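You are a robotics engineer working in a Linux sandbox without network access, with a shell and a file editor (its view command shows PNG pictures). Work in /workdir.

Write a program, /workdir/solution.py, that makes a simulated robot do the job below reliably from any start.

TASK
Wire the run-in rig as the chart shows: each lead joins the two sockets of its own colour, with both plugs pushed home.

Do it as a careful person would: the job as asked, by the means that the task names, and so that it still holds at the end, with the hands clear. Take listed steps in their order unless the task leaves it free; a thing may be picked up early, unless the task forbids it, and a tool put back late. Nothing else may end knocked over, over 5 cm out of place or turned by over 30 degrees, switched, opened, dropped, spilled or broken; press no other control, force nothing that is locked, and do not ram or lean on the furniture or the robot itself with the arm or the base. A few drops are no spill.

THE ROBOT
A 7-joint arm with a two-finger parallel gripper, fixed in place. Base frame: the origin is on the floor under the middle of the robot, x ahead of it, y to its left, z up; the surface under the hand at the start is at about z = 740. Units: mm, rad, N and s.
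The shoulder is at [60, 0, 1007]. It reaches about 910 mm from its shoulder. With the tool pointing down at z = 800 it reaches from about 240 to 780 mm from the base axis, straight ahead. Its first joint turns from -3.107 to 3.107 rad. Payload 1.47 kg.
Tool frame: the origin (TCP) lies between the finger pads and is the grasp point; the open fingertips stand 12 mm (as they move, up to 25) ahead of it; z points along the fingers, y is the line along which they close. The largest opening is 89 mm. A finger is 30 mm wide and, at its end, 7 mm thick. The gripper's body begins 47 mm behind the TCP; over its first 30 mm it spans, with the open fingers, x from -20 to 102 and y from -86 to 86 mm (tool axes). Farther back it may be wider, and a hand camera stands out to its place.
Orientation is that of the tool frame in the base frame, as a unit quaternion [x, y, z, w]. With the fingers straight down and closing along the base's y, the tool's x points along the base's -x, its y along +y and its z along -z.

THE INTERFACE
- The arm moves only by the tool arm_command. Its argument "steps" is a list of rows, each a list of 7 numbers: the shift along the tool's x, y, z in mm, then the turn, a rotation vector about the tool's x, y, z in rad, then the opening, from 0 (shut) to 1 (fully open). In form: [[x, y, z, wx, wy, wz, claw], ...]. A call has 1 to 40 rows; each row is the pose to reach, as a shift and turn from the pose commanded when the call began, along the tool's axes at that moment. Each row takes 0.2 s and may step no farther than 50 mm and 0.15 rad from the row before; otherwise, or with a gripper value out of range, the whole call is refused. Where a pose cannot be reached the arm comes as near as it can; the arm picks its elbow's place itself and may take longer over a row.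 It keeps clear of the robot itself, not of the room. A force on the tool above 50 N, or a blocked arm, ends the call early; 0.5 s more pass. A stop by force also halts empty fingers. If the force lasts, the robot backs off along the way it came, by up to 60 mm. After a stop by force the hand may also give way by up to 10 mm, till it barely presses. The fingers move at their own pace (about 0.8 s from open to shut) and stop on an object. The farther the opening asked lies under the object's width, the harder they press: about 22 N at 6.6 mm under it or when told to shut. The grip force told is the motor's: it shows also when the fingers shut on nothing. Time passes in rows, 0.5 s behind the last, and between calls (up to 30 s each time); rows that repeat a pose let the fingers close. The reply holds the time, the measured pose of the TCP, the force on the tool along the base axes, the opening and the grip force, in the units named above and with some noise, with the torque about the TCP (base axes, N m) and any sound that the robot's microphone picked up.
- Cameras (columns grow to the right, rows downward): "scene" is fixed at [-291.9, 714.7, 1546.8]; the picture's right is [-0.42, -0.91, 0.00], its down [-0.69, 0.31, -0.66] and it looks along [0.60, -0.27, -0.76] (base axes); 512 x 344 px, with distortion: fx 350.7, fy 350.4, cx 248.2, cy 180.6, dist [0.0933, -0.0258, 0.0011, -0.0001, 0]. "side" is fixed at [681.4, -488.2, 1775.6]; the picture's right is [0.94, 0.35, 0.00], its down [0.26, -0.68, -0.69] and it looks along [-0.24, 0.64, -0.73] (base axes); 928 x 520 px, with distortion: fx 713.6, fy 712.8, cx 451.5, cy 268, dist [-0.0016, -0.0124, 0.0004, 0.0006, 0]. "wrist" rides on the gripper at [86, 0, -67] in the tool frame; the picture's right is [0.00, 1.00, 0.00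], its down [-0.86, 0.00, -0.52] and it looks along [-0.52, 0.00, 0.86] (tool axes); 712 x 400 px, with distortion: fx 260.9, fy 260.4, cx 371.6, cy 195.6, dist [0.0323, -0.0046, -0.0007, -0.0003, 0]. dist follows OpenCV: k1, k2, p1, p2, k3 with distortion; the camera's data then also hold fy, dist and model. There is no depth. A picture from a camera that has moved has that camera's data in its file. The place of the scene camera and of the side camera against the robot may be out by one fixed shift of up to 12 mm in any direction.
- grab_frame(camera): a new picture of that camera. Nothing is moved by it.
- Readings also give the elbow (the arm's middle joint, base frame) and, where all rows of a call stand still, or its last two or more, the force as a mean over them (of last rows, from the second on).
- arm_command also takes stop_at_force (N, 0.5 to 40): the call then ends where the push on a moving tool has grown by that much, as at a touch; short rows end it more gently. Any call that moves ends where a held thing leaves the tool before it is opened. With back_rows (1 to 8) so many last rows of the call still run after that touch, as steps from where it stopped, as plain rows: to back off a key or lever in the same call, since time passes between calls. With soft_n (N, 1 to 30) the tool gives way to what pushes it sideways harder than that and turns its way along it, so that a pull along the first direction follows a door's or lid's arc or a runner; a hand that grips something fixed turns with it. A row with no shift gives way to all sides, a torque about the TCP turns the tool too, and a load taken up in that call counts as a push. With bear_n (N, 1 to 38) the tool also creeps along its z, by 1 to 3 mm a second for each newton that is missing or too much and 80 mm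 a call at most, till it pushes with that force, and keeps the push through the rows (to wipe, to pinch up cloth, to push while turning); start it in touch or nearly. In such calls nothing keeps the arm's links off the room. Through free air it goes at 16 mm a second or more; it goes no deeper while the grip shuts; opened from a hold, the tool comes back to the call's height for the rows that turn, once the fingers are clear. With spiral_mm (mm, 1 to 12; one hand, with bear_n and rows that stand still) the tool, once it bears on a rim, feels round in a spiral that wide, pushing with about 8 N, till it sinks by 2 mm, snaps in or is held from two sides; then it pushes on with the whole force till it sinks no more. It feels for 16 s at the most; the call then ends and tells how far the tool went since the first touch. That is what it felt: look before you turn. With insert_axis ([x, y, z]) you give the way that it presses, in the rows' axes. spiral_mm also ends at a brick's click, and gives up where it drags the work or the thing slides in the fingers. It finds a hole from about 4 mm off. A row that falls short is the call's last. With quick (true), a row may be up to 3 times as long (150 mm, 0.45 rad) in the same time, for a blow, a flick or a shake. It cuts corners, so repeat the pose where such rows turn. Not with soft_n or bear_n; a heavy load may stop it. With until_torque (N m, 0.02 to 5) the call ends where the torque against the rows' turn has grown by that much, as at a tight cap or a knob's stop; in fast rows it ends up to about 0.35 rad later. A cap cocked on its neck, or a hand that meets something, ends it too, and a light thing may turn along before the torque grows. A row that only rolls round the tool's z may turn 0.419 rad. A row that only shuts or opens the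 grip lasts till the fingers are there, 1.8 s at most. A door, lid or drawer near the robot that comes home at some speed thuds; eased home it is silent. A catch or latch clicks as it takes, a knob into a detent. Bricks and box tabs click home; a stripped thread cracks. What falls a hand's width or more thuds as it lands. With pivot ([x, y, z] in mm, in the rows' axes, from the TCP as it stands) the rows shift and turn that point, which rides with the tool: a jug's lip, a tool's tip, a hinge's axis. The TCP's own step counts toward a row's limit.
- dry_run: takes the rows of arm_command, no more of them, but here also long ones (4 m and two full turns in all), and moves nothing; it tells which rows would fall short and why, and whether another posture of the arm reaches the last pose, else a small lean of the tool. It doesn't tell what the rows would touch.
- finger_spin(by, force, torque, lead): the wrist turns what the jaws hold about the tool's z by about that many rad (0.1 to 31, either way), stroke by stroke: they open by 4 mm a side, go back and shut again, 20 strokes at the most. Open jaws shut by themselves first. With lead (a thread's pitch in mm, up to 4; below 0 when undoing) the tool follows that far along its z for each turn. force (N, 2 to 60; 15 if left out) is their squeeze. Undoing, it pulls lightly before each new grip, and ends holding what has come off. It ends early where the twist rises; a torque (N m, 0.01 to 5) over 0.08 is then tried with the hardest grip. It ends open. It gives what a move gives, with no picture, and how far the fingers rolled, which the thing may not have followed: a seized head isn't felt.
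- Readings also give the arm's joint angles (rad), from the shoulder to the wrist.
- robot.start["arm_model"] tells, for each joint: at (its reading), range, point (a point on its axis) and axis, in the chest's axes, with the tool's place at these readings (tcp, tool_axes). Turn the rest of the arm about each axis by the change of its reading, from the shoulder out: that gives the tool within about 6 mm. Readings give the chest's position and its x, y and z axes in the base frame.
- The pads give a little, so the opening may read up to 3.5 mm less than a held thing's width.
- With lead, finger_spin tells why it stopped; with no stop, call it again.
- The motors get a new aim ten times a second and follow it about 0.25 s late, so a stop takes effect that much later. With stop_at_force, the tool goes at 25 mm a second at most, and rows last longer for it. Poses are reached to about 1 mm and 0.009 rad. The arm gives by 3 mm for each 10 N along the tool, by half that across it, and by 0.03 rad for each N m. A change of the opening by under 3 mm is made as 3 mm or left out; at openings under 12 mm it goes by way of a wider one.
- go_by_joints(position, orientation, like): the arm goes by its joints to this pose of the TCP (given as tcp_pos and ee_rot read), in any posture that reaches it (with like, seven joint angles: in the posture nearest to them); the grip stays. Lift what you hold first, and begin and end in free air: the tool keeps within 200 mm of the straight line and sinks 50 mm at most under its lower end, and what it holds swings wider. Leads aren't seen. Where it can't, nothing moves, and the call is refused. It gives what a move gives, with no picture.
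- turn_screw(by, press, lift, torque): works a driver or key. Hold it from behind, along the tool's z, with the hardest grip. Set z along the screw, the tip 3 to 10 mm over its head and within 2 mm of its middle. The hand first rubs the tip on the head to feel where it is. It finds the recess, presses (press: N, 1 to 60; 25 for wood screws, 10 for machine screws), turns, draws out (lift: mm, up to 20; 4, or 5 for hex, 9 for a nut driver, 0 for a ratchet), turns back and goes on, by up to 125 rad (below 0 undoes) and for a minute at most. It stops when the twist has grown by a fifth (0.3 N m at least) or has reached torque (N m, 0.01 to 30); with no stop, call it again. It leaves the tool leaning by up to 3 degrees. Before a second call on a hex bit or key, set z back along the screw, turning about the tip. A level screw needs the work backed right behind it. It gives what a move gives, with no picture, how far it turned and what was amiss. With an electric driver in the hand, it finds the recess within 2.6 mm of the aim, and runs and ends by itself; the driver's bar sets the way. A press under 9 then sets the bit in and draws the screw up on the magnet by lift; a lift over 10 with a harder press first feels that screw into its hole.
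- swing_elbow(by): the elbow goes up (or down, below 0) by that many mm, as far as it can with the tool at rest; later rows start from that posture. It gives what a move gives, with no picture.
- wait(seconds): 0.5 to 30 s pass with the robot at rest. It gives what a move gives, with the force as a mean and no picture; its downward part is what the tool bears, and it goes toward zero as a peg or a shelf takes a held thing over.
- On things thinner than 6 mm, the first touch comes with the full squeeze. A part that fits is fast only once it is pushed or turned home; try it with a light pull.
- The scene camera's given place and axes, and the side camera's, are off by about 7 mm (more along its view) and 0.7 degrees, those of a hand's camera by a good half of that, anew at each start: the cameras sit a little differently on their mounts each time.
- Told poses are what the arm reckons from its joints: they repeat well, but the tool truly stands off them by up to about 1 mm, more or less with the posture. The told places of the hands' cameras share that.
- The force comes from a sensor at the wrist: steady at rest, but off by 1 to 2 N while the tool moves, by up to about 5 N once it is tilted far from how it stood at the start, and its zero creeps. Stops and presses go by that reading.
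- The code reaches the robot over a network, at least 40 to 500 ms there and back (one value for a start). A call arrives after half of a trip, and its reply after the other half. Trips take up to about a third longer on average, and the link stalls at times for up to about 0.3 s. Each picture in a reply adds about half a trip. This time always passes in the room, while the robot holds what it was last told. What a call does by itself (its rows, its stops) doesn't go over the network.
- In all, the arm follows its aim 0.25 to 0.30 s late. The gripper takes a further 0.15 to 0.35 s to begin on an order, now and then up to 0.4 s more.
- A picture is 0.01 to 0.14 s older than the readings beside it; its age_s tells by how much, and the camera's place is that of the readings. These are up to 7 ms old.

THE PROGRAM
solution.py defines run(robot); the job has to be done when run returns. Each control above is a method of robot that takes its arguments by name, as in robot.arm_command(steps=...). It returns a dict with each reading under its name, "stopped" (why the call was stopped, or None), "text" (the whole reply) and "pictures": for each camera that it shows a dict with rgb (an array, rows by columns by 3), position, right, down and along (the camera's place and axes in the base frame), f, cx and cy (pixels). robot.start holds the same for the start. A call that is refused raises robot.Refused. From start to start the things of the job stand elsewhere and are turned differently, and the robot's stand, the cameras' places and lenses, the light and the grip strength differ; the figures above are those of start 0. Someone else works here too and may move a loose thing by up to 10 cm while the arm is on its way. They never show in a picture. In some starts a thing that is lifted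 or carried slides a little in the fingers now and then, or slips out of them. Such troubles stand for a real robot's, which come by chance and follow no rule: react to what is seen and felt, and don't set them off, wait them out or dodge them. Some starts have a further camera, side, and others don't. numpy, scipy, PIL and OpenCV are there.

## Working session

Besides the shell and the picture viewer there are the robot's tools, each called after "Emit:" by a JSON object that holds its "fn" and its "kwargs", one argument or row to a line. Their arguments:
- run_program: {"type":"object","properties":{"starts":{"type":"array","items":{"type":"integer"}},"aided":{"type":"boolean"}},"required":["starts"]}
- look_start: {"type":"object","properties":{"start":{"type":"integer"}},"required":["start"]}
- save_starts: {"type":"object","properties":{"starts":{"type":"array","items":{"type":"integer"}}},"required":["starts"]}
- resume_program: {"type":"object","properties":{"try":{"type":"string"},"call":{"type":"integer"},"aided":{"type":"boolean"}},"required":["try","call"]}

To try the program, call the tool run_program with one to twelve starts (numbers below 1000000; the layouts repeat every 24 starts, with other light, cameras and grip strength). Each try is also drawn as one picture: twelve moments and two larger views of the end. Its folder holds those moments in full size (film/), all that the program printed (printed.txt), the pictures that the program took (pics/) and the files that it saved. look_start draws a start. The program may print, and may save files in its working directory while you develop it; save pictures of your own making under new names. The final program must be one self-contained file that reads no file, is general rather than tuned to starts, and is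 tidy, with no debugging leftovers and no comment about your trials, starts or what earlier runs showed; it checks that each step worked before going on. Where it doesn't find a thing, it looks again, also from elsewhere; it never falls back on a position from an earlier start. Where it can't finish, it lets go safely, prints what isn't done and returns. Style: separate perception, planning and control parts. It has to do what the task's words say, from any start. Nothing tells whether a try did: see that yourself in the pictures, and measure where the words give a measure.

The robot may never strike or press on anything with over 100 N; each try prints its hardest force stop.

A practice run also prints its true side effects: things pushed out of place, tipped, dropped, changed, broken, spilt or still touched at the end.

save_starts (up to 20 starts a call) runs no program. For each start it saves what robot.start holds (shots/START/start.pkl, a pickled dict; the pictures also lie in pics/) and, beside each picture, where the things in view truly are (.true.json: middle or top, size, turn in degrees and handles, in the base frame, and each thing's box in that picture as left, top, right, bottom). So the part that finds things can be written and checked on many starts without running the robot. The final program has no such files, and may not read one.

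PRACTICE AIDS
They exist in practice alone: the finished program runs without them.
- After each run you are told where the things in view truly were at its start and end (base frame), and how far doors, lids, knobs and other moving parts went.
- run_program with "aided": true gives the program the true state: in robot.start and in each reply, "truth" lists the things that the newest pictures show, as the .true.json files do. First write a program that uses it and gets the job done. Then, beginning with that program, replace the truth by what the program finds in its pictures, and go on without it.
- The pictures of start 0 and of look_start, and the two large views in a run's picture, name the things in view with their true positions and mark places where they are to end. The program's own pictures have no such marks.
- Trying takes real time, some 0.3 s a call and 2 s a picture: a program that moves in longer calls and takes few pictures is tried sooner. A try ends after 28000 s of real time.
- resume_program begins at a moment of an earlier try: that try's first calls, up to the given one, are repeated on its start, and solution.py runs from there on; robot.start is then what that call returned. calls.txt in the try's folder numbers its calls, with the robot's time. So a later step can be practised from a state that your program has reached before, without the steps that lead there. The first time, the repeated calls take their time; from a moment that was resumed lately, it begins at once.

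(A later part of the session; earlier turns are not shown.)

```bash
cd /workdir && cat parts/p3_do.py
```

```text
# ======================================================================== control

HOME_TOLERANCE = 2.2     # a plug that shows farther out than this is pushed again
SAG = 0.5                # of the tip of a held plug


class Setback(Exception):
    """A step did not work; the job goes on from a fresh look."""


class Arm:
    """Moves the hand and keeps its readings."""

    def __init__(self, robot):
        self.robot = robot
        self.kinematics = Kinematics(robot.start)
        self.snaps = 0
        self.note(robot.start)
        self.aim, self.claw = self.pose, min(self.opening / MAX_OPENING, 1.0)

    def note(self, reply):
        self.pose = Pose(reply["tcp_pos"], Rotation.from_quat(reply["ee_rot"]).as_matrix())
        self.joints = np.array(reply["joint angles"], float)
        self.opening, self.force = reply["opening"], np.array(reply["contact_force"], float)
        self.snaps += "snap" in str(reply.get("heard"))

    def move(self, *waypoints, opening=None, rest=1, stride=45.0, guard=None, pushing=False):
        """Goes straight from waypoint to waypoint; False if it was stopped or fell short.

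        guard is the growth of force that stops it; with pushing it need not arrive, and keeps up the push.
        """
        if opening is not None:
            self.claw = opening / MAX_OPENING
        path, last = [], self.aim
        for waypoint in waypoints:
            step = last.step_to(waypoint)
            count = int(np.ceil(max(np.linalg.norm(step[:3]) / stride, np.linalg.norm(step[3:]) / 0.13, 1)))
            path += [last.nudged(step * min(k / count, 1)) for k in range(1, count + rest + 1)]
            last = waypoint
        options = {} if guard is None else {"stop_at_force": guard}
        for first in range(0, len(path), 20):
            part = path[first:first + 20]
            reply = self.robot.arm_command(steps=[self.aim.step_to(pose).tolist() + [self.claw] for pose in part], **options)
            self.note(reply)
            self.aim = part[-1]
            if reply["stopped"] or not (pushing or self.aim.near(self.pose, 4, 0.05)):
                self.aim = Pose(self.pose.p, self.aim.R) if self.aim.near(self.pose, np.inf, 0.015) else self.pose
                return False
            if not pushing:
                self.aim = Pose((self.aim.p + self.pose.p) / 2, self.aim.R)
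        return True

    def set_fingers(self, opening):
        self.move(self.aim, opening=opening, rest=3, pushing=True)

    def relax(self):
        """Ends a push by aiming at where the hand is."""
        self.move(Pose(self.pose.p, self.aim.R), pushing=True)

    def feel_for_hole(self, direction):
        """Bears lightly in a direction and feels round in a spiral until the tip sinks."""
        self.note(self.robot.arm_command(steps=[[0.0] * 6 + [self.claw]] * 6, bear_n=10, spiral_mm=5,
                                         insert_axis=(self.aim.R.T @ direction).tolist()))
        self.aim = self.pose

    def go_by_joints(self, pose, posture):
        try:
            reply = self.robot.go_by_joints(position=pose.p.tolist(), like=posture.tolist(),
                                            orientation=Rotation.from_matrix(pose.R).as_quat().tolist())
        except self.robot.Refused:
            return False
        self.note(reply)
        arrived = self.pose.near(pose, 4, 0.05)
        self.aim = pose if arrived else self.pose
        return arrived

    def picture(self):
        return self.robot.grab_frame(camera="wrist")["pictures"]["wrist"]


class Wiring:
    """The job, step by step, each step checked before the next."""

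    MOST_MOVES, MOST_DRAWS = 60, 8

    def __init__(self, robot):
        self.arm, self.bench = Arm(robot), Bench()
        self.kinematics = self.arm.kinematics
        self.planner = Planner(self.kinematics, self.bench)
        self.first_view = self.bench.view_of(robot.start["pictures"]["wrist"], self.arm.pose, self.arm.opening)
        self.searched, self.pushed_again, self.gaps = {}, [], {}

    # ---------------------------------------------------------------- getting about and looking

    def look(self):
        return self.bench.view_of(self.arm.picture(), self.arm.pose, self.arm.opening)

    def travel(self, pose, opening, posture=None):
        """Takes the empty hand to a pose over the bench, turning the wrist right round if it must."""
        arm, planner = self.arm, self.planner
        posture = self.kinematics.best_posture(pose, arm.joints) if posture is None else posture
        if posture is None or not planner.clears_rig(pose, opening):
            return False
        height = max(arm.aim.p[2] - self.bench.rig.bench_z, CARRY_HEIGHT)
        if self.kinematics.connected(arm.joints, posture):
            way = [pose]
            between = [arm.aim.nudged(arm.aim.step_to(pose) * share) for share in np.linspace(0.1, 0.9, 9)]
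            if not all(planner.clears_rig(step, opening, 6) for step in between):
                way = [planner.in_lane(arm.aim, height), planner.in_lane(pose, height), pose]
            if arm.move(*way, opening=opening):
                return True
        arm.move(planner.in_lane(arm.aim, max(height, TURN_HEIGHT)), opening=opening)
        return arm.go_by_joints(planner.in_lane(pose, TURN_HEIGHT), posture) and arm.move(pose)

    def look_from(self, place, angles):
        """A view from a place in the rig's frame; None if the hand cannot get there."""
        pose = self.planner.station(place, angles, self.arm.joints)
        return self.look() if pose is not None and self.travel(pose, MAX_OPENING) else None

    def find_rig(self):
        """Looks for the sockets from where the hand is, then from higher places all round."""
        arm, view = self.arm, self.first_view
        azimuth = heading_of(arm.pose.p - self.kinematics.shoulder)
        height = max(arm.pose.p[2], NOMINAL_BENCH_Z + 330)
        for swing in (0, 0.5, -0.5, 1.0, -1.0, 1.6, -1.6, None):
            self.bench.rig = find_rig(view)
            if self.bench.rig is not None or swing is None:
                break
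            place = self.kinematics.shoulder + 400 * level(azimuth + swing)
            arm.move(arm.aim.at_height(height), tool_pose(place, azimuth + swing - 0.3).at_height(height), opening=MAX_OPENING)
            view = self.look()
        return self.bench.rig is not None

    def survey(self):
        """Calibrates the camera on the sockets from several places, and notes the plugs seen from there."""
        bench, views, good_views, error = self.bench, [], 0, np.inf
        for station in CALIBRATION_STATIONS + SPARE_STATIONS:
            if station in SPARE_STATIONS and good_views >= 4 and error < 0.4:
                break
            view = self.look_from(*station)
            if view is None:
                continue
            if not views:
                bench.rig = find_rig(view) or bench.rig
                bench.colour = bench_colour_in(view, bench.rig)
                view.segment(bench.colour)
            views.append(view)
            bench.rig, bench.mount, counts, error = calibrate(views, bench.rig, bench.mount, 12)
            good_views = sum(count >= 3 for count in counts)
        for view in views:
            view.set_mount(bench.mount)
            bench.update(view)
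        return good_views >= 2 and error < 1

    def search(self, colour):
        """Looks for plugs of a colour from the likeliest place not yet tried; False if none is left."""
        rig = self.bench.rig
        likely = np.array([-200, 1.2 * np.mean([SOCKETS[k][1] for k in rig.sockets_of(colour)]), 200])
        for station in sorted(SEARCH_STATIONS, key=lambda station: np.linalg.norm(station[0] - likely)):
            if station not in self.searched:
                view = self.searched[station] = self.look_from(*station)
                if view is not None:
                    self.bench.update(view)
                    return True
        return False

    # ---------------------------------------------------------------- handling a plug

    def hover(self, pick):
        if not self.travel(pick.tool.shifted(HOVER_HEIGHT * UP), pick.grip.opening, pick.posture):
            self.planner.failed_grips.append(pick.grip.spot)
            raise Setback("could not get over a plug")

    def approach(self, plug, socket):
        """Hovers over a plug until a look from there confirms the pick; returns the plug as seen then, and the pick."""
        planner = self.planner
        pick = planner.plan_pick(planner.grips_for(plug), socket, self.arm.joints)
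        for loyalty in (0.5, 2, 6, 12):
            if pick is None:
                break
            self.hover(pick)
            view, expected = self.look(), plug
            seen = self.bench.update(view, [plug.colour])
            plug = min(seen, key=lambda other: np.linalg.norm(other.pose.p - expected.pose.p), default=None)
            if plug is None or np.linalg.norm(plug.pose.p - expected.pose.p) > 60:
                self.bench.forget(expected)
                self.bench.phantoms.append(expected.pose.p)
                raise Setback(f"a {expected.colour} plug is not where it was seen")
            pick = planner.plan_pick(planner.grips_for(plug), socket, self.arm.joints, loyalty)
            if pick is not None and pick.ready:
                return plug, pick
        planner.failed_grips += [grip.spot for grip in planner.grips_for(plug)]
        raise Setback(f"no way to grip a {plug.colour} plug")

    def grasp(self, colour, pick):
        """Closes the fingers on a plug or its cord; returns the plug's pose in the tool frame.

        A plug that lies rolled onto an edge is wider and higher; one held by its cord is taken to trail straight.
        """
        arm, grip = self.arm, pick.grip
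        self.bench.disturb(colour)
        self.searched = {}
        arm.move(pick.tool.shifted(HOVER_HEIGHT * UP), pick.tool.shifted(50 * UP), opening=grip.opening, rest=0)
        arm.move(pick.tool, guard=5, stride=8)
        if arm.pose.p[2] - pick.tool.p[2] + grip.gap < 7.5:
            arm.set_fingers(0)
            if grip.widths[0] < arm.opening < grip.widths[1]:
                heading = grip.spot.heading + np.pi * grip.backwards
                centre = np.r_[grip.centre[:2], grip.spot.p[2] + max(BODY_HALF, arm.opening / 2)]
                if grip.part == "cord":
                    centre = grip.spot.p + np.linalg.norm(centre - grip.spot.p) * level(heading) + BODY_HALF * UP
                return Pose(arm.pose.to_local(centre) * [1, 0, 1], pick.tool.R.T @ turn(heading * UP))
        self.planner.failed_grips.append(grip.spot)
        self.let_go(grip.opening)
        self.bench.update(self.look())
        raise Setback(f"missed a {colour} plug")

    def let_go(self, opening=GRIP_OPENING - 2):
        """Opens the fingers and draws them straight up."""
        self.arm.set_fingers(opening)
        self.arm.move(self.arm.aim.at_height(max(self.arm.aim.p[2], self.bench.rig.bench_z + CARRY_HEIGHT + 15)))

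    def carry(self, *waypoints):
        """Moves what is held, gently enough to notice a cord that catches."""
        width = self.arm.opening
        arrived = self.arm.move(*waypoints, guard=7, rest=0)
        if self.arm.opening < 0.6 * width:
            self.let_go()
            self.bench.update(self.look())
            raise Setback("a plug slipped out of the fingers")
        return arrived

    def lift(self, held):
        """Draws the held plug clear of the face and of seated plugs, and up to the lane."""
        arm, rig = self.arm, self.bench.rig
        tip = rig.frame.to_local((arm.pose * held).to_base([PIN_TIP, 0, 0]))
        raised = arm.aim.shifted(16 * UP - 4 * rig.inward)
        drawn = raised.shifted(-np.clip(tip[0] + 46, 0, 50) * rig.inward)
        return self.carry(raised, drawn, drawn.at_height(rig.bench_z + CARRY_HEIGHT), self.planner.in_lane(drawn, CARRY_HEIGHT))

    def lay_down(self):
        """Lowers the hand until it or what it holds touches the bench, lets go and looks at the place."""
        arm = self.arm
        lowest = arm.aim.to_base(hand_points(round(arm.opening)))[:, 2].min()
        arm.move(arm.aim.shifted((self.bench.rig.bench_z + 2 - lowest) * UP), guard=4, rest=0)
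        self.let_go()
        self.bench.update(self.look())

    def set_down(self, colour, held, dragged=False):
        """Takes the held plug to a free spot, low over the bench if it is dragged by its cord, and lays it there."""
        arm, rig = self.arm, self.bench.rig
        height = arm.aim.p[2] + DRAG_LIFT if dragged else rig.bench_z + CARRY_HEIGHT
        target = self.planner.plan_set_down(colour, arm.pose, held, arm.joints, dragged)
        if target is None:
            target = self.planner.in_lane(arm.aim.shifted(-50 * rig.inward), 0)
        self.carry(arm.aim.shifted(-4 * rig.inward).at_height(height), target.at_height(height))
        self.lay_down()

    def draw_out(self, colour):
        """Finds in space a lead whose plug does not lie open on the bench, and draws its end to a free spot."""
        leads = carve([view for view in self.searched.values() if view is not None], self.bench.rig)
        self.searched = {}
        grips = self.planner.grips_in_space(colour, leads)
        pick = self.planner.plan_pick(grips, self.bench.open_sockets(colour)[0], self.arm.joints)
        if pick is None:
            raise Setback(f"no way to take the {colour} lead")
        self.hover(pick)
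        held = self.grasp(colour, pick)
        self.planner.failed_grips.append(pick.grip.spot)
        self.set_down(colour, held, dragged=True)

    # ---------------------------------------------------------------- plugging in

    def slid_along_sight(self, held, advance):
        """The held pose whose tip is so much farther ahead and yet shows at the same place in the picture."""
        sight = held.to_base([PIN_TIP, 0, 0]) - self.first_view.tool.to_local(self.first_view.camera.p)
        return held.shifted(advance * sight / (sight @ held.R[:, 0]))

    def tool_for(self, held, hole, depth):
        """The hand's pose that holds a plug square to the face, with its tip this deep in the hole."""
        rig = self.bench.rig
        return Pose(hole + (depth - PIN_TIP) * rig.inward, rig.frame.R) * held.inverse()

    def depth_of(self, held, hole):
        return float(((self.arm.pose * held).to_base([PIN_TIP, 0, 0]) - hole) @ self.bench.rig.inward)

    def push_home(self, held, hole):
        """Pushes a plug whose pin is in the hole, harder if need be; True if it was heard to snap in."""
        snaps = self.arm.snaps
        for overtravel in (6.5, 11):
            self.arm.move(self.tool_for(held, hole, PIN_LENGTH + overtravel), stride=3, rest=2, guard=30, pushing=True)
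            self.arm.relax()
            if self.arm.snaps > snaps:
                return True
        return False

    def enter(self, held, hole, feel):
        """Puts the pin a little way into the hole, with feel by a spiral; returns how deep it got."""
        self.carry(self.tool_for(held, hole, -3 if feel else -5))
        if feel:
            self.arm.feel_for_hole(self.bench.rig.inward)
        else:
            self.arm.move(self.tool_for(held, hole, 6), stride=1.5, rest=2, pushing=True)
        return self.depth_of(held, hole)

    def insert(self, socket, held):
        """Brings the held plug to its socket and pushes it home; False if the pin did not get into the hole."""
        arm, rig = self.arm, self.bench.rig
        before = self.tool_for(held, rig.holes[socket], -STAND_OFF)
        if not self.carry(before.at_height(rig.bench_z + CARRY_HEIGHT), before):
            return False
        view = self.look()
        held, hole = refine_hold(view, SOCKETS[socket][0], held), find_hole(view, rig.holes[socket], rig)
        hole = (rig.holes[socket] if hole is None else hole) + SAG * UP
        if held is None or not self.planner.clears_rig(self.tool_for(held, hole, PIN_LENGTH - 6), arm.opening):
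            return False
        for feel in (False, True, True):
            depth = self.enter(held, hole, feel)
            if depth > 3:
                felt = (arm.pose * held).to_base([PIN_TIP - depth, 0, 0])
                snapped = self.push_home(held, felt if feel else hole)
                depth = self.depth_of(held, hole)
                if snapped or depth > 10:
                    return True
            held = self.slid_along_sight(held, np.clip(np.clip(depth, -1, 1.5) - depth, -6, 6))
            arm.move(self.tool_for(held, hole, -3), pushing=True)
        self.carry(self.tool_for(held, hole, -STAND_OFF))
        return False

    def look_at_sockets(self, left):
        return self.look_from((-35, left, CARRY_HEIGHT + 25), (0, 0, 0))

    def gap_at(self, socket, view):
        """How far a socket's plug stands out; None if it shows neither in the view nor from either side."""
        views = itertools.chain([view], (self.look_at_sockets(SOCKETS[socket][1] + side) for side in (40, -40)))
        gaps = (seat_gap(view, self.bench.rig, socket) for view in views if view is not None)
        return next((gap for gap in gaps if gap is not None), None)

    def check_seat(self, socket, view):
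        """Pushes again on a plug that a view shows standing out; notes whether the socket has its plug."""
        arm, rig = self.arm, self.bench.rig
        gap = self.gap_at(socket, view)
        while gap is not None and gap > HOME_TOLERANCE and self.pushed_again.count(socket) < 3:
            self.pushed_again.append(socket)
            plug = rig.seat(socket).shifted(-gap * rig.inward)
            tool = tool_pose(plug.p - (USUAL_SETBACK + 1) * rig.inward + 20 * UP, rig.heading)
            if self.travel(tool.at_height(rig.bench_z + CARRY_HEIGHT + 15), GRIP_OPENING - 2) and arm.move(tool, guard=5):
                arm.set_fingers(0)
                self.push_home(arm.pose.inverse() * plug, rig.holes[socket])
            self.let_go()
            gap = self.gap_at(socket, self.look())
        if gap is None:
            self.bench.seated.discard(socket)
        else:
            self.bench.seated.add(socket)
        self.gaps[socket] = gap

    def wire(self, plug, socket):
        """Takes one plug to its socket, or else to a spot from which that is easier."""
        plug, pick = self.approach(plug, socket)
        held = self.grasp(plug.colour, pick)
        self.bench.forget(plug)
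        if pick.grip.part == "cord":
            self.planner.failed_grips.append(pick.grip.spot)
            return self.set_down(plug.colour, held, dragged=True)
        if not self.lift(held):
            self.planner.failed_grips.append(pick.grip.spot)
            return self.lay_down()
        if not pick.direct:
            return self.set_down(plug.colour, held)
        if not self.insert(socket, held):
            self.planner.failed_sockets.append(socket)
            self.carry(self.planner.in_lane(self.arm.aim, CARRY_HEIGHT))
            return self.set_down(plug.colour, held)
        self.let_go()
        view = self.look()
        self.check_seat(socket, view)
        self.bench.update(view)

    def inspect(self):
        """Looks at every seated plug once more, from the front; True if none has come out."""
        count = len(self.bench.seated)
        for group in ((7, 8, 9), (4, 5, 6), (2, 3), (0, 1)):
            view = self.look_at_sockets(np.mean([SOCKETS[socket][1] for socket in group]))
            for socket in self.bench.seated.intersection(group):
                self.check_seat(socket, view)
        return len(self.bench.seated) == count

    def choose(self):
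        """The next plug and its socket, looking round for plugs as needed; None if no plug can be taken."""
        bench = self.bench
        while len(self.searched) < 2 and bench.unseen_colours():
            self.search(bench.unseen_colours()[0])
        move = self.planner.next_move(self.arm.pose.p)
        while move is None and bench.open_colours() and self.search(bench.open_colours()[0]):
            move = self.planner.next_move(self.arm.pose.p)
        return move

    def work(self):
        """Wires plug after plug until all are seen to be seated, or nothing more helps."""
        bench, draws = self.bench, 0
        for _ in range(self.MOST_MOVES):
            try:
                move, colours = self.choose(), bench.open_colours()
                if move is not None:
                    self.wire(*move)
                elif colours and draws < self.MOST_DRAWS:
                    draws += 1
                    self.draw_out(colours[draws % len(colours)])
                elif self.inspect():
                    break
            except (Setback, self.arm.robot.Refused, ValueError, cv2.error) as setback:
                print("Trying again:", setback)
                if self.arm.claw == 0:
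                    self.lay_down()

    def do(self):
        """Does the job; returns what is left undone."""
        bench = self.bench
        if not (self.find_rig() and self.survey()):
            return ["the rig's sockets were not found, so no lead is plugged in"]
        self.work()
        self.arm.move(self.planner.in_lane(self.arm.aim, TURN_HEIGHT))
        return [f"{colour} socket {k + 1} of 10 has " + ("no plug" if k not in bench.seated else "a plug that is not home")
                for k, (colour, _) in enumerate(SOCKETS) if k not in bench.seated or self.gaps[k] > HOME_TOLERANCE]


def run(robot):
    undone = Wiring(robot).do()
    print("Not done: " + "; ".join(undone) if undone else "All ten plugs are home.")
```

```bash
cd /workdir && cat parts/p0_head.py && cat parts/p9_dev.py
```

```text
"""Wires the run-in rig: every lead is plugged into the two sockets of its own colour.

Perception  finds the socket row, calibrates the hand camera on it and fits a plug model to pictures.
Planning    chooses the next plug, its socket, a free grip and a posture of the arm.
Control     picks, carries, lines up, pushes home and checks each plug.
Units are mm, rad and N; places are in the base frame unless a name says otherwise.
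"""
import functools
import itertools

import cv2
import numpy as np
from scipy import ndimage
from scipy.optimize import least_squares
from scipy.spatial import cKDTree
from scipy.spatial.transform import Rotation

UP = np.array([0.0, 0.0, 1.0])
COLOURS = ("red", "black", "yellow", "green", "blue")
NOMINAL_BENCH_Z = 740.0

# The rig in its own frame: x into the socket face, y to the left, z up from the bench.
SOCKETS = (("red", 241), ("black", 204), ("red", 126), ("black", 89), ("yellow", -9),
           ("green", -46), ("blue", -83), ("yellow", -167), ("green", -204), ("blue", -241))
SOCKET_HEIGHT = 46.2
DISC_RADIUS = 10.5
RIG_BOXES = (((0, 72), (-266, 312), (0, 60)),
             ((69, 240), (-270, 314), (0, 128)),
             ((85, 240), (-262, -145), (0, 182)),
             ((220, 450), (-240, 240), (0, 270)))

# A plug in its own frame: x along the pin, from the middle of its length.
PIN_TIP, BODY_FRONT, BODY_REAR, BOOT_END = 30.0, 12.0, -18.0, -30.0
BODY_HALF, PIN_RADIUS, CORD_RADIUS = 6.5, 2.0, 2.2
PIN_LENGTH = PIN_TIP - BODY_FRONT
CORD_LENGTH = 290.0

MAX_OPENING = 88.8


# ======================================================================== geometry

def unit(v):
    return np.asarray(v, float) / np.linalg.norm(v)


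def turn(rotvec):
    return cv2.Rodrigues(np.array(rotvec, float))[0]


def rotvec_of(matrix):
    return Rotation.from_matrix(matrix).as_rotvec()


def level(heading):
    return np.array([np.cos(heading), np.sin(heading), 0.0])


def heading_of(v):
    return float(np.arctan2(v[1], v[0]))


def wrap(angle):
    return (angle + np.pi) % (2 * np.pi) - np.pi


def grid(*values):
    return np.stack(np.meshgrid(*values, indexing="ij"), -1).reshape(-1, len(values)).astype(float)


def corners(box):
    return grid(*box)


def box_distance(points, box):
    """Distance of points from an axis-parallel box; negative inside it."""
    low, high = np.array(box, float).T
    excess = np.maximum(low - points, points - high)
    return np.linalg.norm(np.maximum(excess, 0), axis=-1) + np.minimum(excess.max(-1), 0)


class Pose:
    """A frame: its origin p and its axes as the columns of R."""

    def __init__(self, p, R):
        self.p, self.R = np.array(p, float), np.array(R, float)

    @classmethod
    def lying(cls, p, heading):
        return cls(p, turn(heading * UP))

    @property
    def heading(self):
        return heading_of(self.R[:, 0])

    def __mul__(self, other):
        return Pose(self.p + self.R @ other.p, self.R @ other.R)

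    def inverse(self):
        return Pose(-self.R.T @ self.p, self.R.T)

    def to_base(self, points):
        return np.asarray(points, float) @ self.R.T + self.p

    def to_local(self, points):
        return (np.asarray(points, float) - self.p) @ self.R

    def shifted(self, shift):
        return Pose(self.p + shift, self.R)

    def at_height(self, z):
        return Pose([self.p[0], self.p[1], z], self.R)

    def nudged(self, step):
        """Moved by a shift and a rotation vector in its own axes."""
        return self * Pose(step[:3], turn(step[3:6]))

    def step_to(self, other):
        """The shift and rotation vector, in its own axes, that lead to another pose."""
        return np.r_[self.to_local(other.p), rotvec_of(self.R.T @ other.R)]

    def near(self, other, distance, angle):
        step = self.step_to(other)
        return np.linalg.norm(step[:3]) < distance and np.linalg.norm(step[3:]) < angle


def tool_pose(p, heading, lean=0.0, roll=0.0):
    """The hand pointing down with its camera looking along heading; lean tips the fingers that way."""
    forward = level(heading)
    axes = np.column_stack([-forward, np.cross(UP, forward), -UP])
    return Pose(p, axes @ turn([0, -lean, 0]) @ turn([roll, 0, 0]))


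def finger_reach(opening):
    """How far the fingertips stand ahead of the TCP."""
    return float(np.interp(opening, [0, 26, 44, 66, 89], [25.6, 25.4, 23.8, 19.5, 12.0]))


def hand_boxes(opening):
    """Boxes in the tool frame that enclose the hand, the two fingertips first."""
    half, tip = opening / 2, finger_reach(opening)
    steps = ((15.3, 7.5, 0, 21), (16, 12.5, 21, 39), (18, 22, 39, 50), (20, 28, 50, 60), (20, 36, 60, 75))
    fingers = [((-x, x), tuple(sorted((side * half, side * (half + y)))), (tip - far, tip - near))
               for x, y, near, far in steps for side in (-1, 1)]
    return fingers + [((-20, 34), (-58, 58), (-77, -50)), ((-65, 45), (-62, 62), (-220, -77)),
                      ((66, 102), (-18, 18), (-95, -47))]




# ---- development wrapper (not part of the final program)
import pickle, time, traceback
np.set_printoptions(precision=1, suppress=True, linewidth=200)
LIMIT = 1200
_LOG = []
_T = [0.0]
_W = [None]
_F = []
def say(*a):
    if not _F: _F.append(open('trace.txt', 'w'))
    print('%6.1f' % _T[0], *a, flush=True, file=_F[0])
class Setback(Exception):
    def __init__(s, text):
        super().__init__(text); say('SETBACK', text)
class Recorder:
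    def __init__(s, robot):
        s.r, s.start, s.Refused = robot, robot.start, robot.Refused
        _LOG.append(('start', None, dict(robot.start, pictures={k: dict(p, rgb=None) for k, p in robot.start['pictures'].items()}))); s.n = 0; s.truth = robot.start.get('truth')
    def __getattr__(s, name):
        def call(**kw):
            if _T[0] - s.start['t'] > LIMIT: raise TimeoutError('watchdog')
            try: r = getattr(s.r, name)(**kw)
            except s.Refused as e:
                _LOG.append((name, kw, str(e))); say('REFUSED', name, e); raise
            _T[0] = r.get('t', _T[0])
            q = dict(r)
            if q.get('pictures'):
                s.n += 1
                q['pictures'] = {k: dict(p, rgb=None) for k, p in q['pictures'].items()}
                say('   picture', s.n, 'call', len(_LOG))
            _LOG.append((name, kw, q))
            if r.get('stopped'): say('   STOP call', len(_LOG) - 1, ('force' if 'as much as was asked' in r['stopped'] else r['stopped'][:150]), r.get('contact_force'), r.get('opening'))
            if name == 'go_by_joints': say('   by joints', r['joint angles'])
            if 'out of reach' in r['text']: say('   SHORT call', len(_LOG) - 1)
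            for k in r:
                if 'sound' in k or 'heard' in k: say('   SOUND', r[k])
            return r
        return call
def _loc(p):
    rig = _W[0].bench.rig
    return '%s h%.0f' % (rig.frame.to_local(p.p), np.degrees(wrap(p.heading - rig.heading)))
def _hook(owner, name, after):
    f = owner[name] if isinstance(owner, dict) else getattr(owner, name)
    def g(*a, **k):
        r = f(*a, **k); after(r, *a, **k); return r
    if isinstance(owner, dict): owner[name] = g
    else: setattr(owner, name, g)
G = globals()
_hook(G, 'calibrate', lambda r, *a: say('calibrate', r[1][:3], np.degrees(r[1][3:]), r[0].frame.p, r[2], round(r[3], 2)))
_hook(Bench, 'update', lambda r, b, *a: say('   loose', ' | '.join('%s%s %s %.2f' % ('*' * (p in r), p.colour[:3], _loc(p.pose), p.trust) for p in b.loose if p in r), '; kept', len(b.loose) - len(r)))
_hook(Planner, 'next_move', lambda r, *a: say('MOVE', r and (r[0].colour, _loc(r[0].pose), '%.2f' % r[0].trust, r[1]), [u[:3] + '>' + l[:3] for u, l in a[0].bench.crossings if {u, l} <= set(a[0].bench.open_colours())]))
_hook(Planner, 'plan_pick', lambda r, *a: say('   pick', r and (r.grip.part, 'set %.0f' % np.linalg.norm((r.grip.centre - r.grip.spot.p)[:2]), r.grip.opening, r.grip.gap, 'lean %.0f' % np.degrees(np.arccos(-r.tool.R[2, 2])), 'direct' if r.direct else 'STAGE', 'back' * r.grip.backwards, '%.1f %.1f %.1f' % (r.grip.crowding, r.grip.cost, r.cost), str(r.posture[[2, 6]]))))
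_hook(Planner, 'plan_set_down', lambda r, pl, c, t, held, *a: say('   set down', r and _loc(r * held)))
_hook(Wiring, 'grasp', lambda r, w, *a: say('   grasp', r.p))
_hook(G, 'find_pin', lambda r, *a: r is None and say('   NO PIN'))
_hook(G, 'refine_hold', lambda r, v, c, h: say('   pin', r and (h.to_local(r.to_base([PIN_TIP, 0, 0])) - [PIN_TIP, 0, 0]), r and 'pitch %.1f' % -np.degrees(h.step_to(r)[4])))
_hook(Arm, 'set_fingers', lambda r, a, o: o or say('   shut', a.opening))
_hook(G, 'shows_body', lambda r, *a: r or say('   NO BODY'))
_hook(Arm, 'feel_for_hole', lambda r, *a: say('   SPIRAL'))
_hook(G, 'find_hole', lambda r, v, g, rig: say('   hole', None if r is None else rig.frame.R.T @ (r - g)))
_hook(Wiring, 'depth_of', lambda r, w, held, hole: say('   depth', w.bench.rig.frame.R.T @ ((w.arm.pose * held).to_base([PIN_TIP, 0, 0]) - hole), 'F', w.bench.rig.frame.R.T @ w.arm.force))
_hook(G, 'seat_gap', lambda r, v, rig, k: say('   gap', k, r if r is None else round(r, 1)))
_hook(Wiring, 'search', lambda r, w, c: say('search', c, r))
_hook(Planner, 'grips_in_space', lambda r, pl, c, leads: say('TUG', c, {k: len(v) for k, v in leads.items()}, [(_loc(g.spot), g.backwards, round(g.cost, 1), round(g.crowding, 1)) for g in r[:3]]))
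def run(robot):
    t0 = time.time(); rec = Recorder(robot)
    try:
        _W[0] = Wiring(rec); undone = _W[0].do()
        print("Not done: " + "; ".join(undone) if undone else "All ten plugs are home.")
    except Exception:
        print(traceback.format_exc())
    finally:
        pickle.dump(_LOG, open('log.pkl', 'wb'))
    say('real', round(time.time() - t0), 'pictures', rec.n)
```

```bash
cd /workdir && cat parts/p2_plan.py
```

```text
# ======================================================================== planning

GRIP_OPENING = 26.0
USUAL_SETBACK = 8.0      # of the TCP behind the middle of a plug
HOVER_HEIGHT = 70.0      # of the hand over a grip, where it looks at the plug
CARRY_HEIGHT = 100.0     # of the TCP over the bench
TURN_HEIGHT = 200.0      # of the TCP over the bench, where the wrist may turn right round
LANE = -95.0             # the hand travels at least this far in front of the face
DRAG_LIFT = 18.0         # of a cord by which a plug is drawn along
STAND_OFF = 24.0         # of the pin from the face, where plug and hole are both in sight
LEANS = np.radians([0, 6, 12, 22])
HOPELESS = 20.0          # the cost from which a grip is not tried

# Places to look from, in the rig's frame: TCP, then heading, lean and roll in degrees.
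CALIBRATION_STATIONS = (((-155, 20, 310), (0, 0, 0)), ((-110, 220, 160), (0, 0, -20)), ((-95, 120, 120), (-30, 0, 0)),
                        ((-85, 0, 160), (0, 20, 0)), ((-120, -200, 160), (-10, 0, 15)))
SPARE_STATIONS = tuple(((-75, y, 140), (y / 30, 0, 0)) for y in range(-260, 261, 130))
SEARCH_STATIONS = tuple(((x, y, z), (y / 30, lean, 0))
                        for x, z, lean in ((-140, 190, 0), (-20, 160, -22)) for y in range(-390, 391, 130))


class Kinematics:
    """Joint angles for poses of the tool, from the told model of the arm."""

    def __init__(self, start):
        model = start["arm_model"]
        chest = Pose(start["chest position"], np.transpose(start["chest axes"]))
        self.rest = np.array(model["at"], float)
        self.points = chest.to_base(model["point"])
        self.axes = np.array([unit(chest.R @ axis) for axis in model["axis"]])
        self.tool = chest * Pose(model["tcp"], np.transpose(model["tool_axes"]))
        self.shoulder = self.points[0]
        self.low, self.high = np.transpose(model["range"]) + np.array([[0.06], [-0.06]])
        self.low[2:5], self.high[2], self.high[4] = (-1.3, 0.75, -1.1), 1.3, 1.1

    def forward(self, joints):
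        pose = Pose(np.zeros(3), np.eye(3))
        for point, axis, angle in zip(self.points, self.axes, joints - self.rest):
            rotation = turn(axis * angle)
            pose = pose * Pose(point - rotation @ point, rotation)
        return pose * self.tool

    def distance(self, place):
        return float(np.linalg.norm((place - self.shoulder)[:2]))

    def postures(self, pose):
        """The joint angles that reach a pose with the elbow up: two sets near the stop of the wrist's roll."""
        def errors(joints):
            return np.r_[self.forward(joints).step_to(pose) * [1, 1, 1, 300, 300, 300], joints[2], joints[4]]

        azimuth = heading_of(pose.p - self.shoulder)
        roll = wrap(azimuth - pose.heading)
        postures = []
        for last in {roll, roll - 2 * np.pi * np.sign(roll)} if abs(roll) > 2.3 else {roll}:
            guess = np.clip([azimuth, 0.4, 0, 1.8, 0, 1.0, last], self.low + 0.01, self.high - 0.01)
            fit = least_squares(errors, guess, bounds=(self.low, self.high), max_nfev=30, ftol=1e-3)
            if np.linalg.norm(fit.fun[:6]) < 0.5:
                postures.append(fit.x)
        return postures

    @staticmethod
    def connected(first, second):
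        """Whether the hand gets from one posture to the other by the shorter turn."""
        return abs((second - first) @ [1, 0, 1, 0, 0, 0, -1]) < 2.6

    def effort(self, posture, present):
        return 0.5 * posture[2] ** 2 + (0 if self.connected(present, posture) else 0.5)

    def best_posture(self, pose, present, direct=False):
        """The easiest posture for a pose, or None; with direct, only one that needs no full turn of the wrist."""
        postures = [posture for posture in self.postures(pose) if not direct or self.connected(present, posture)]
        return min(postures, key=lambda posture: self.effort(posture, present), default=None)


@functools.lru_cache(maxsize=None)
def hand_points(opening):
    return np.concatenate([grid(*(np.linspace(low, high, 3) for low, high in box)) for box in hand_boxes(opening)])


def hand_clearance(tool, opening, spheres):
    """The least distance of the hand from spheres, given as rows of centre and radius."""
    if not len(spheres):
        return np.inf
    local = tool.to_local(spheres[:, :3])
    return min(np.min(box_distance(local, box) - spheres[:, 3]) for box in hand_boxes(opening))


def plug_spheres(poses):
    along = np.array([[x, 0, 0] for x in (-28, -21, -13, -3, 7, 16, 22, 28)], float)
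    radii = [3.3, 4.7, 7, 7, 7, 2, 2, 2]
    return np.array([np.c_[pose.to_base(along), radii] for pose in poses]).reshape(-1, 4)


def cord_spheres(rig, socket):
    """Where the cord of a seated plug is likely to hang, up to the middle of the lead's loop."""
    span = SOCKETS[sum(rig.sockets_of(SOCKETS[socket][0])) - socket][1] - SOCKETS[socket][1]
    radius, lengths = abs(span) / 2, np.arange(8, CORD_LENGTH / 2 + 8, 11)
    straight = np.minimum(lengths, (CORD_LENGTH - np.pi * radius) / 2)
    angles = (lengths - straight) / radius
    points = np.c_[BOOT_END - straight - radius * np.sin(angles), span / 2 * (1 - np.cos(angles)),
                   -40 * ramp(lengths, 0, 130) ** 1.5]
    return np.c_[rig.seat(socket).to_base(points), 3 + lengths / 12]


class Grip:
    """A way to take hold of a lead whose plug has its middle at centre.

    spot: where the fingers close, at the level that the lead lies on, heading as the hand does;
    part: "body" if the plug can go in as it is held, else "end" or "cord";
    gap: of the fingertips over the spot; widths: the least and most that the shut fingers may read;
    crowding: the share of the cost that comes from other leads.
    """

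    def __init__(self, centre, spot, part="body", backwards=False, opening=GRIP_OPENING):
        self.centre, self.part, self.backwards, self.opening = centre, part, backwards, opening
        self.spot = spot.nudged([0, 0, 0, 0, 0, np.pi * backwards])
        self.gap, self.widths = (0.8, (0.6, 10.5)) if part == "cord" else (1.5, (10.8, 19.0))
        self.cost, self.crowding, self.least_lean = 0.0, 0.0, 0.0

    def leans(self):
        """The leans of the hand at which the fingertips still reach well down the sides of the body."""
        setback = np.linalg.norm((self.centre - self.spot.p)[:2]) * (self.part != "cord")
        return LEANS[self.gap + (setback + 5) * np.sin(LEANS) < 9.5]

    def tool(self, lean=0.0):
        """The pose of the hand that has its fingertips on the spot."""
        tool = tool_pose(np.zeros(3), self.spot.heading, lean)
        tips = self.spot.p + (self.gap + 15 * np.sin(lean)) * UP
        return tool.shifted(tips - finger_reach(self.opening) * tool.R[:, 2])


class Pick:
    """A grip with the hand's pose and posture for it.

    direct: the plug can go straight to its socket; ready: the hand already hovers over the grip.
    """

    def __init__(self, grip, tool, posture, direct, ready, cost):
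        self.grip, self.tool, self.posture, self.direct, self.ready, self.cost = grip, tool, posture, direct, ready, cost


class Planner:
    """Chooses what to do next, and how, from what is known of the bench."""

    def __init__(self, kinematics, bench):
        self.kinematics, self.bench = kinematics, bench
        self.failed_grips, self.failed_sockets = [], []

    def station(self, place, angles, joints):
        """A pose to look from, given in the rig's frame and turned a little if the arm gets there more easily so."""
        rig, kinematics, options = self.bench.rig, self.kinematics, []
        heading, lean, roll = np.radians(angles)
        for swing in (0, -0.2, 0.2, -0.45, 0.45):
            pose = tool_pose(rig.frame.to_base(place), rig.heading + heading + swing, lean, roll)
            options += [(abs(swing) + kinematics.effort(posture, joints), pose) for posture in kinematics.postures(pose)]
        return min(options, key=lambda option: option[0])[1] if options else None

    def in_lane(self, pose, height):
        """The pose drawn back to the lane in front of the rig, at a height over the bench."""
        rig = self.bench.rig
        ahead = max(rig.frame.to_local(pose.p)[0] - LANE, 0)
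        return pose.shifted(-ahead * rig.inward).at_height(rig.bench_z + height)

    def clears_rig(self, tool, opening, margin=2.0):
        return self.bench.rig.clearance(tool.to_base(hand_points(round(opening)))).min() > margin

    def blocking(self, tool, opening, sockets):
        """The cost of having the hand here while these sockets are taken: by a plug, its stiff cord end or its loop."""
        rig, cost = self.bench.rig, 0.0
        for socket in sockets:
            if np.linalg.norm(rig.holes[socket] - tool.p) < 260:
                cord = cord_spheres(rig, socket)
                cost += (20 * ramp(hand_clearance(tool, opening, plug_spheres([rig.seat(socket)])), 3, 1)
                         + 5 * ramp(hand_clearance(tool, opening, cord[:3]), 2, -3)
                         + 1.5 * ramp(hand_clearance(tool, opening, cord[3:]), 3, -8))
        return cost

    def usual_grip(self, plug_pose):
        spot = Pose.lying(plug_pose.p, plug_pose.heading).at_height(self.bench.rig.bench_z)
        return Grip(plug_pose.p, spot.nudged([-USUAL_SETBACK, 0, 0, 0, 0, 0]))

    def weigh_cords(self, plug, grip):
        """Notes the cost of the cords that lie or hang where the fingers go; a shallow grip stays above those beside."""
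        length, sides = np.arange(-16, 17, 2), np.outer([-1, 1], np.arange(9, grip.opening / 2 + 9, 2)).ravel()
        others, seated = set(COLOURS) - {plug.colour}, {SOCKETS[k][0] for k in self.bench.seated}
        beside = plug.cords_at(grip.spot.to_base(grid(length, sides, [CORD_RADIUS])), set(COLOURS))
        across = plug.cords_at(grip.spot.to_base(grid(length, (-4, 0, 4), [4 if grip.part == "cord" else 15])), others)
        hanging = plug.cords_at(grip.spot.to_base(grid(length, np.r_[sides, -4, 0, 4], (18, 34))), others & seated)
        shallow = max(beside, hanging) > 0.5 and grip.part != "cord"
        if shallow:
            grip.gap = 5.3
        if max(beside, across, hanging) > 0.5:
            grip.widths = (grip.widths[0], min(grip.widths[1], 16.0))
        grip.crowding += (1.0 if shallow else 4 * beside) + 6 * across + 1.5 * hanging

    def rated(self, grips, obstacles):
        """Those grips that keep clear of the rig, the cheapest first once obstacles and past failures are counted."""
        clear = []
        for grip in grips:
            grip.least_lean = next((lean for lean in grip.leans() if self.clears_rig(grip.tool(lean), grip.opening)), None)
            if grip.least_lean is not None:
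                tool = grip.tool(grip.least_lean)
                grip.crowding += (10 * ramp(hand_clearance(tool, grip.opening, obstacles), 1.5, -1)
                                  + self.blocking(tool, grip.opening, self.bench.seated)
                                  + 3 * sum(grip.spot.near(other, 9, 0.3) for other in self.failed_grips))
                grip.cost += 0.4 * (grip.opening < GRIP_OPENING) + 5 * grip.least_lean + grip.crowding
                clear.append(grip)
        return sorted(clear, key=lambda grip: grip.cost)

    def grips_for(self, plug):
        """The ways to take a plug that lies on the bench, by its body or by the cord behind it."""
        floor = Pose.lying(plug.pose.p, plug.pose.heading).at_height(self.bench.rig.bench_z)
        spots = [(floor.nudged([-setback, 0, 0, 0, 0, 0]), cost, part) for setback, cost, part in
                 ((USUAL_SETBACK, 0, "body"), (15, 0.9, "body"), (22, 2.5, "body"), (-5, 5, "end"))]
        spots += [(pose.at_height(floor.p[2]), 6 + 0.4 * k, "cord") for k, pose in enumerate(plug.cord[1:10:2])]
        grips = []
        for (spot, cost, part), backwards, opening in itertools.product(spots, (False, True), (GRIP_OPENING, 21.0)):
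            grip = Grip(plug.pose.p, spot, "end" if backwards and part == "body" else part, backwards, opening)
            grip.cost = max(cost, 3) + 3 if backwards else cost
            self.weigh_cords(plug, grip)
            grips.append(grip)
        return self.rated(grips, plug_spheres([other.pose for other in self.bench.loose if other is not plug]))

    def grips_in_space(self, colour, leads):
        """The ways to take a lead near its loose end, wherever that hangs, given the points of all leads."""
        bench, own = self.bench, leads[colour]
        anchors = [bench.rig.seat(k).p for k in bench.rig.sockets_of(colour) if k in bench.seated]
        for anchor in anchors:
            own = own[np.linalg.norm(own - anchor, axis=1) > 45]
        if not len(own):
            return []
        others = np.concatenate([points for name, points in leads.items() if name != colour])
        end, pieces = loose_end(own)
        grips = []
        for (piece, clearness), backwards in itertools.product(pieces, (False, True)):
            spot = piece.at_height(max(piece.p[2] - 11, bench.rig.bench_z))
            grip = Grip(end, spot, "cord", backwards, 30.0)
            inside = box_distance(spot.to_local(others), ((-16, 16), (-22, 22), (0, 100))) < 0
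            grip.widths, grip.crowding = (0.6, 19.0), 6 * ramp(np.sum(inside), 0, 25)
            grip.cost = (min(np.linalg.norm(piece.p - end) / 25, 8) + 8 * ramp(clearness, 0.5, 0.2) + backwards
                         + sum(6 * ramp(np.linalg.norm(piece.p - anchor), 130, 60) for anchor in anchors))
            grips.append(grip)
        return self.rated(grips, [])

    def pairing_cost(self, plug, socket):
        """The cost of a lead's first plug going to this socket: a crossed cord, or the other plug dragged along."""
        rig, hole, cost = self.bench.rig, self.bench.rig.holes[socket], 0.0
        for twin in (other.pose.p for other in self.bench.loose_of(plug.colour) if other is not plug):
            rest = rig.holes[sum(rig.sockets_of(plug.colour)) - socket]
            side = (plug.pose.p - twin) @ rig.left
            cost += (3 * (side * (hole - rest) @ rig.left < 0) + 1 * (side * (hole - twin) @ rig.left < 0)
                     + max(np.linalg.norm(twin - hole) - CORD_LENGTH, 0) / 100)
        return cost

    def urgency_cost(self, plug, grips, hand):
        """Why a plug should wait: it is crowded, under another lead, doubtful or far.

        One that is awkward anyhow needs the room now.
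        """
        awkward = min(grip.cost - grip.crowding for grip in grips)
        covered = any((upper, plug.colour) in self.bench.crossings for upper in self.bench.open_colours())
        return (grips[0].cost - 1.3 * awkward + 4 * covered + 3 * (1 - plug.trust)
                + np.linalg.norm(plug.pose.p - hand) / 700
                + max(self.kinematics.distance(plug.pose.p) - 715, 0) / 30
                + 2.5 * (len(self.bench.open_sockets(plug.colour)) - 1))

    def next_move(self, hand):
        """The plug and socket that begin the order in which the plugs are least in each other's way, or None."""
        bench = self.bench
        plugs, now, blocked = [], [], []
        for plug in bench.loose:
            grips = self.grips_for(plug)
            if grips and grips[0].cost < HOPELESS:
                plugs.append(plug)
                now.append(self.urgency_cost(plug, grips, hand))
                tool = self.usual_grip(plug.pose).tool()
                blocked.append([min(self.blocking(tool, GRIP_OPENING, [k]), 8) for k in range(len(SOCKETS))])
        pairing = {(n, k): self.pairing_cost(plug, k) for n, plug in enumerate(plugs) for k in bench.open_sockets(plug.colour)}

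        def options(left, taken):
            for (n, k), pair in pairing.items():
                if n in left and k not in taken:
                    first = all(SOCKETS[other][0] != plugs[n].colour for other in taken)
                    yield pair * first + sum(blocked[n][other] for other in taken) + rest(left - {n}, taken | {k}), n, k

        @functools.lru_cache(maxsize=None)
        def rest(left, taken):
            return min((cost for cost, _, _ in options(left, taken)), default=0.0)

        moves = [(cost + now[n] + 2 * self.failed_sockets.count(k), n, k)
                 for cost, n, k in options(frozenset(range(len(plugs))), frozenset())]
        return (plugs[min(moves)[1]], min(moves)[2]) if moves else None

    def plan_pick(self, grips, socket, joints, loyalty=0.0):
        """The best of these grips on a plug that is bound for a socket, as a pick; None if none will do.

        loyalty is the cost of a pick over which the hand does not yet hover.
        """
        rig, kinematics, best = self.bench.rig, self.kinematics, None
        below = kinematics.forward(joints).shifted(-HOVER_HEIGHT * UP)

        @functools.lru_cache(maxsize=None)
        def at_socket(lean):
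            return kinematics.postures(tool_pose(rig.seat(socket).p + 20 * UP, rig.heading, lean))

        for grip in grips:
            if grip.cost >= (HOPELESS if best is None else min(best.cost, HOPELESS)):
                break
            for lean in (lean for lean in grip.leans() if lean >= grip.least_lean):
                tool = grip.tool(lean)
                postures = kinematics.postures(tool) if self.clears_rig(tool, grip.opening) else []
                for posture in postures:
                    onward = [other for other in at_socket(lean) if kinematics.connected(posture, other)]
                    direct = bool(onward) and grip.part == "body"
                    ready = kinematics.connected(joints, posture) and below.near(tool, 25, 0.3)
                    cost = grip.cost + 5 * (lean - grip.least_lean) + kinematics.effort(posture, joints) + loyalty * (not ready)
                    cost += kinematics.effort(onward[0], posture) if direct else 3.5 * (grip.part == "body")
                    if best is None or cost < best.cost:
                        best = Pick(grip, tool, posture, direct, ready, cost)
                if postures:
                    break
        return best

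    def plan_set_down(self, colour, tool, held, joints, dragged):
        """The hand's pose that lays a plug on a free spot, from where it is easily picked up again.

        held is the plug's pose in the tool frame; a dragged plug trails behind the hand on its cord.
        """
        bench, rig = self.bench, self.bench.rig
        here = (tool * held).p
        anchors = [rig.seat(k).p for k in rig.sockets_of(colour) if k in bench.seated]
        targets = []
        for x, y, heading in grid(np.arange(-200, -79, 20), np.arange(-400, 401, 20), np.radians([0, -30, 30, -65, 65])):
            spot = Pose.lying(rig.frame.to_base([x, y, BODY_HALF]), rig.heading + heading)
            target, distance = spot * held.inverse(), np.linalg.norm((spot.p - here)[:2])
            if distance < 260 and rig.frame.to_local(target.p)[0] > -235:
                cost = (abs(heading) + distance / 120 + max(x + 100, 0) / 20
                        + sum(max(np.linalg.norm(spot.p - anchor) - 200, 0) / 10 for anchor in anchors)
                        + max(self.kinematics.distance(spot.p) - 660, 0) / 20
                        + 3 * sum(np.linalg.norm(spot.p - other.p) < 30 for other in self.failed_grips)
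                        + 4 * dragged * abs(wrap(heading_of(tool.p - target.p) - spot.heading)))
                targets.append((cost, spot, target))
        area = grid(np.arange(-36, 37, 3), np.arange(-24, 25, 3), [0])
        neighbours = plug_spheres([other.pose for other in bench.loose])
        targets = [(cost + 50 * bench.clutter(spot.to_base(area), colour).mean()
                    + self.blocking(self.usual_grip(spot).tool(), GRIP_OPENING, bench.seated)
                    + self.blocking(target, GRIP_OPENING, bench.seated) + 5 * (hand_clearance(target, 40, neighbours) < 3), target)
                   for cost, spot, target in sorted(targets, key=lambda entry: entry[0])[:250]]
        for _, target in sorted(targets, key=lambda entry: entry[0])[:60]:
            if self.clears_rig(target, GRIP_OPENING) and self.kinematics.best_posture(target, joints, True) is not None:
                return target
        return None
```

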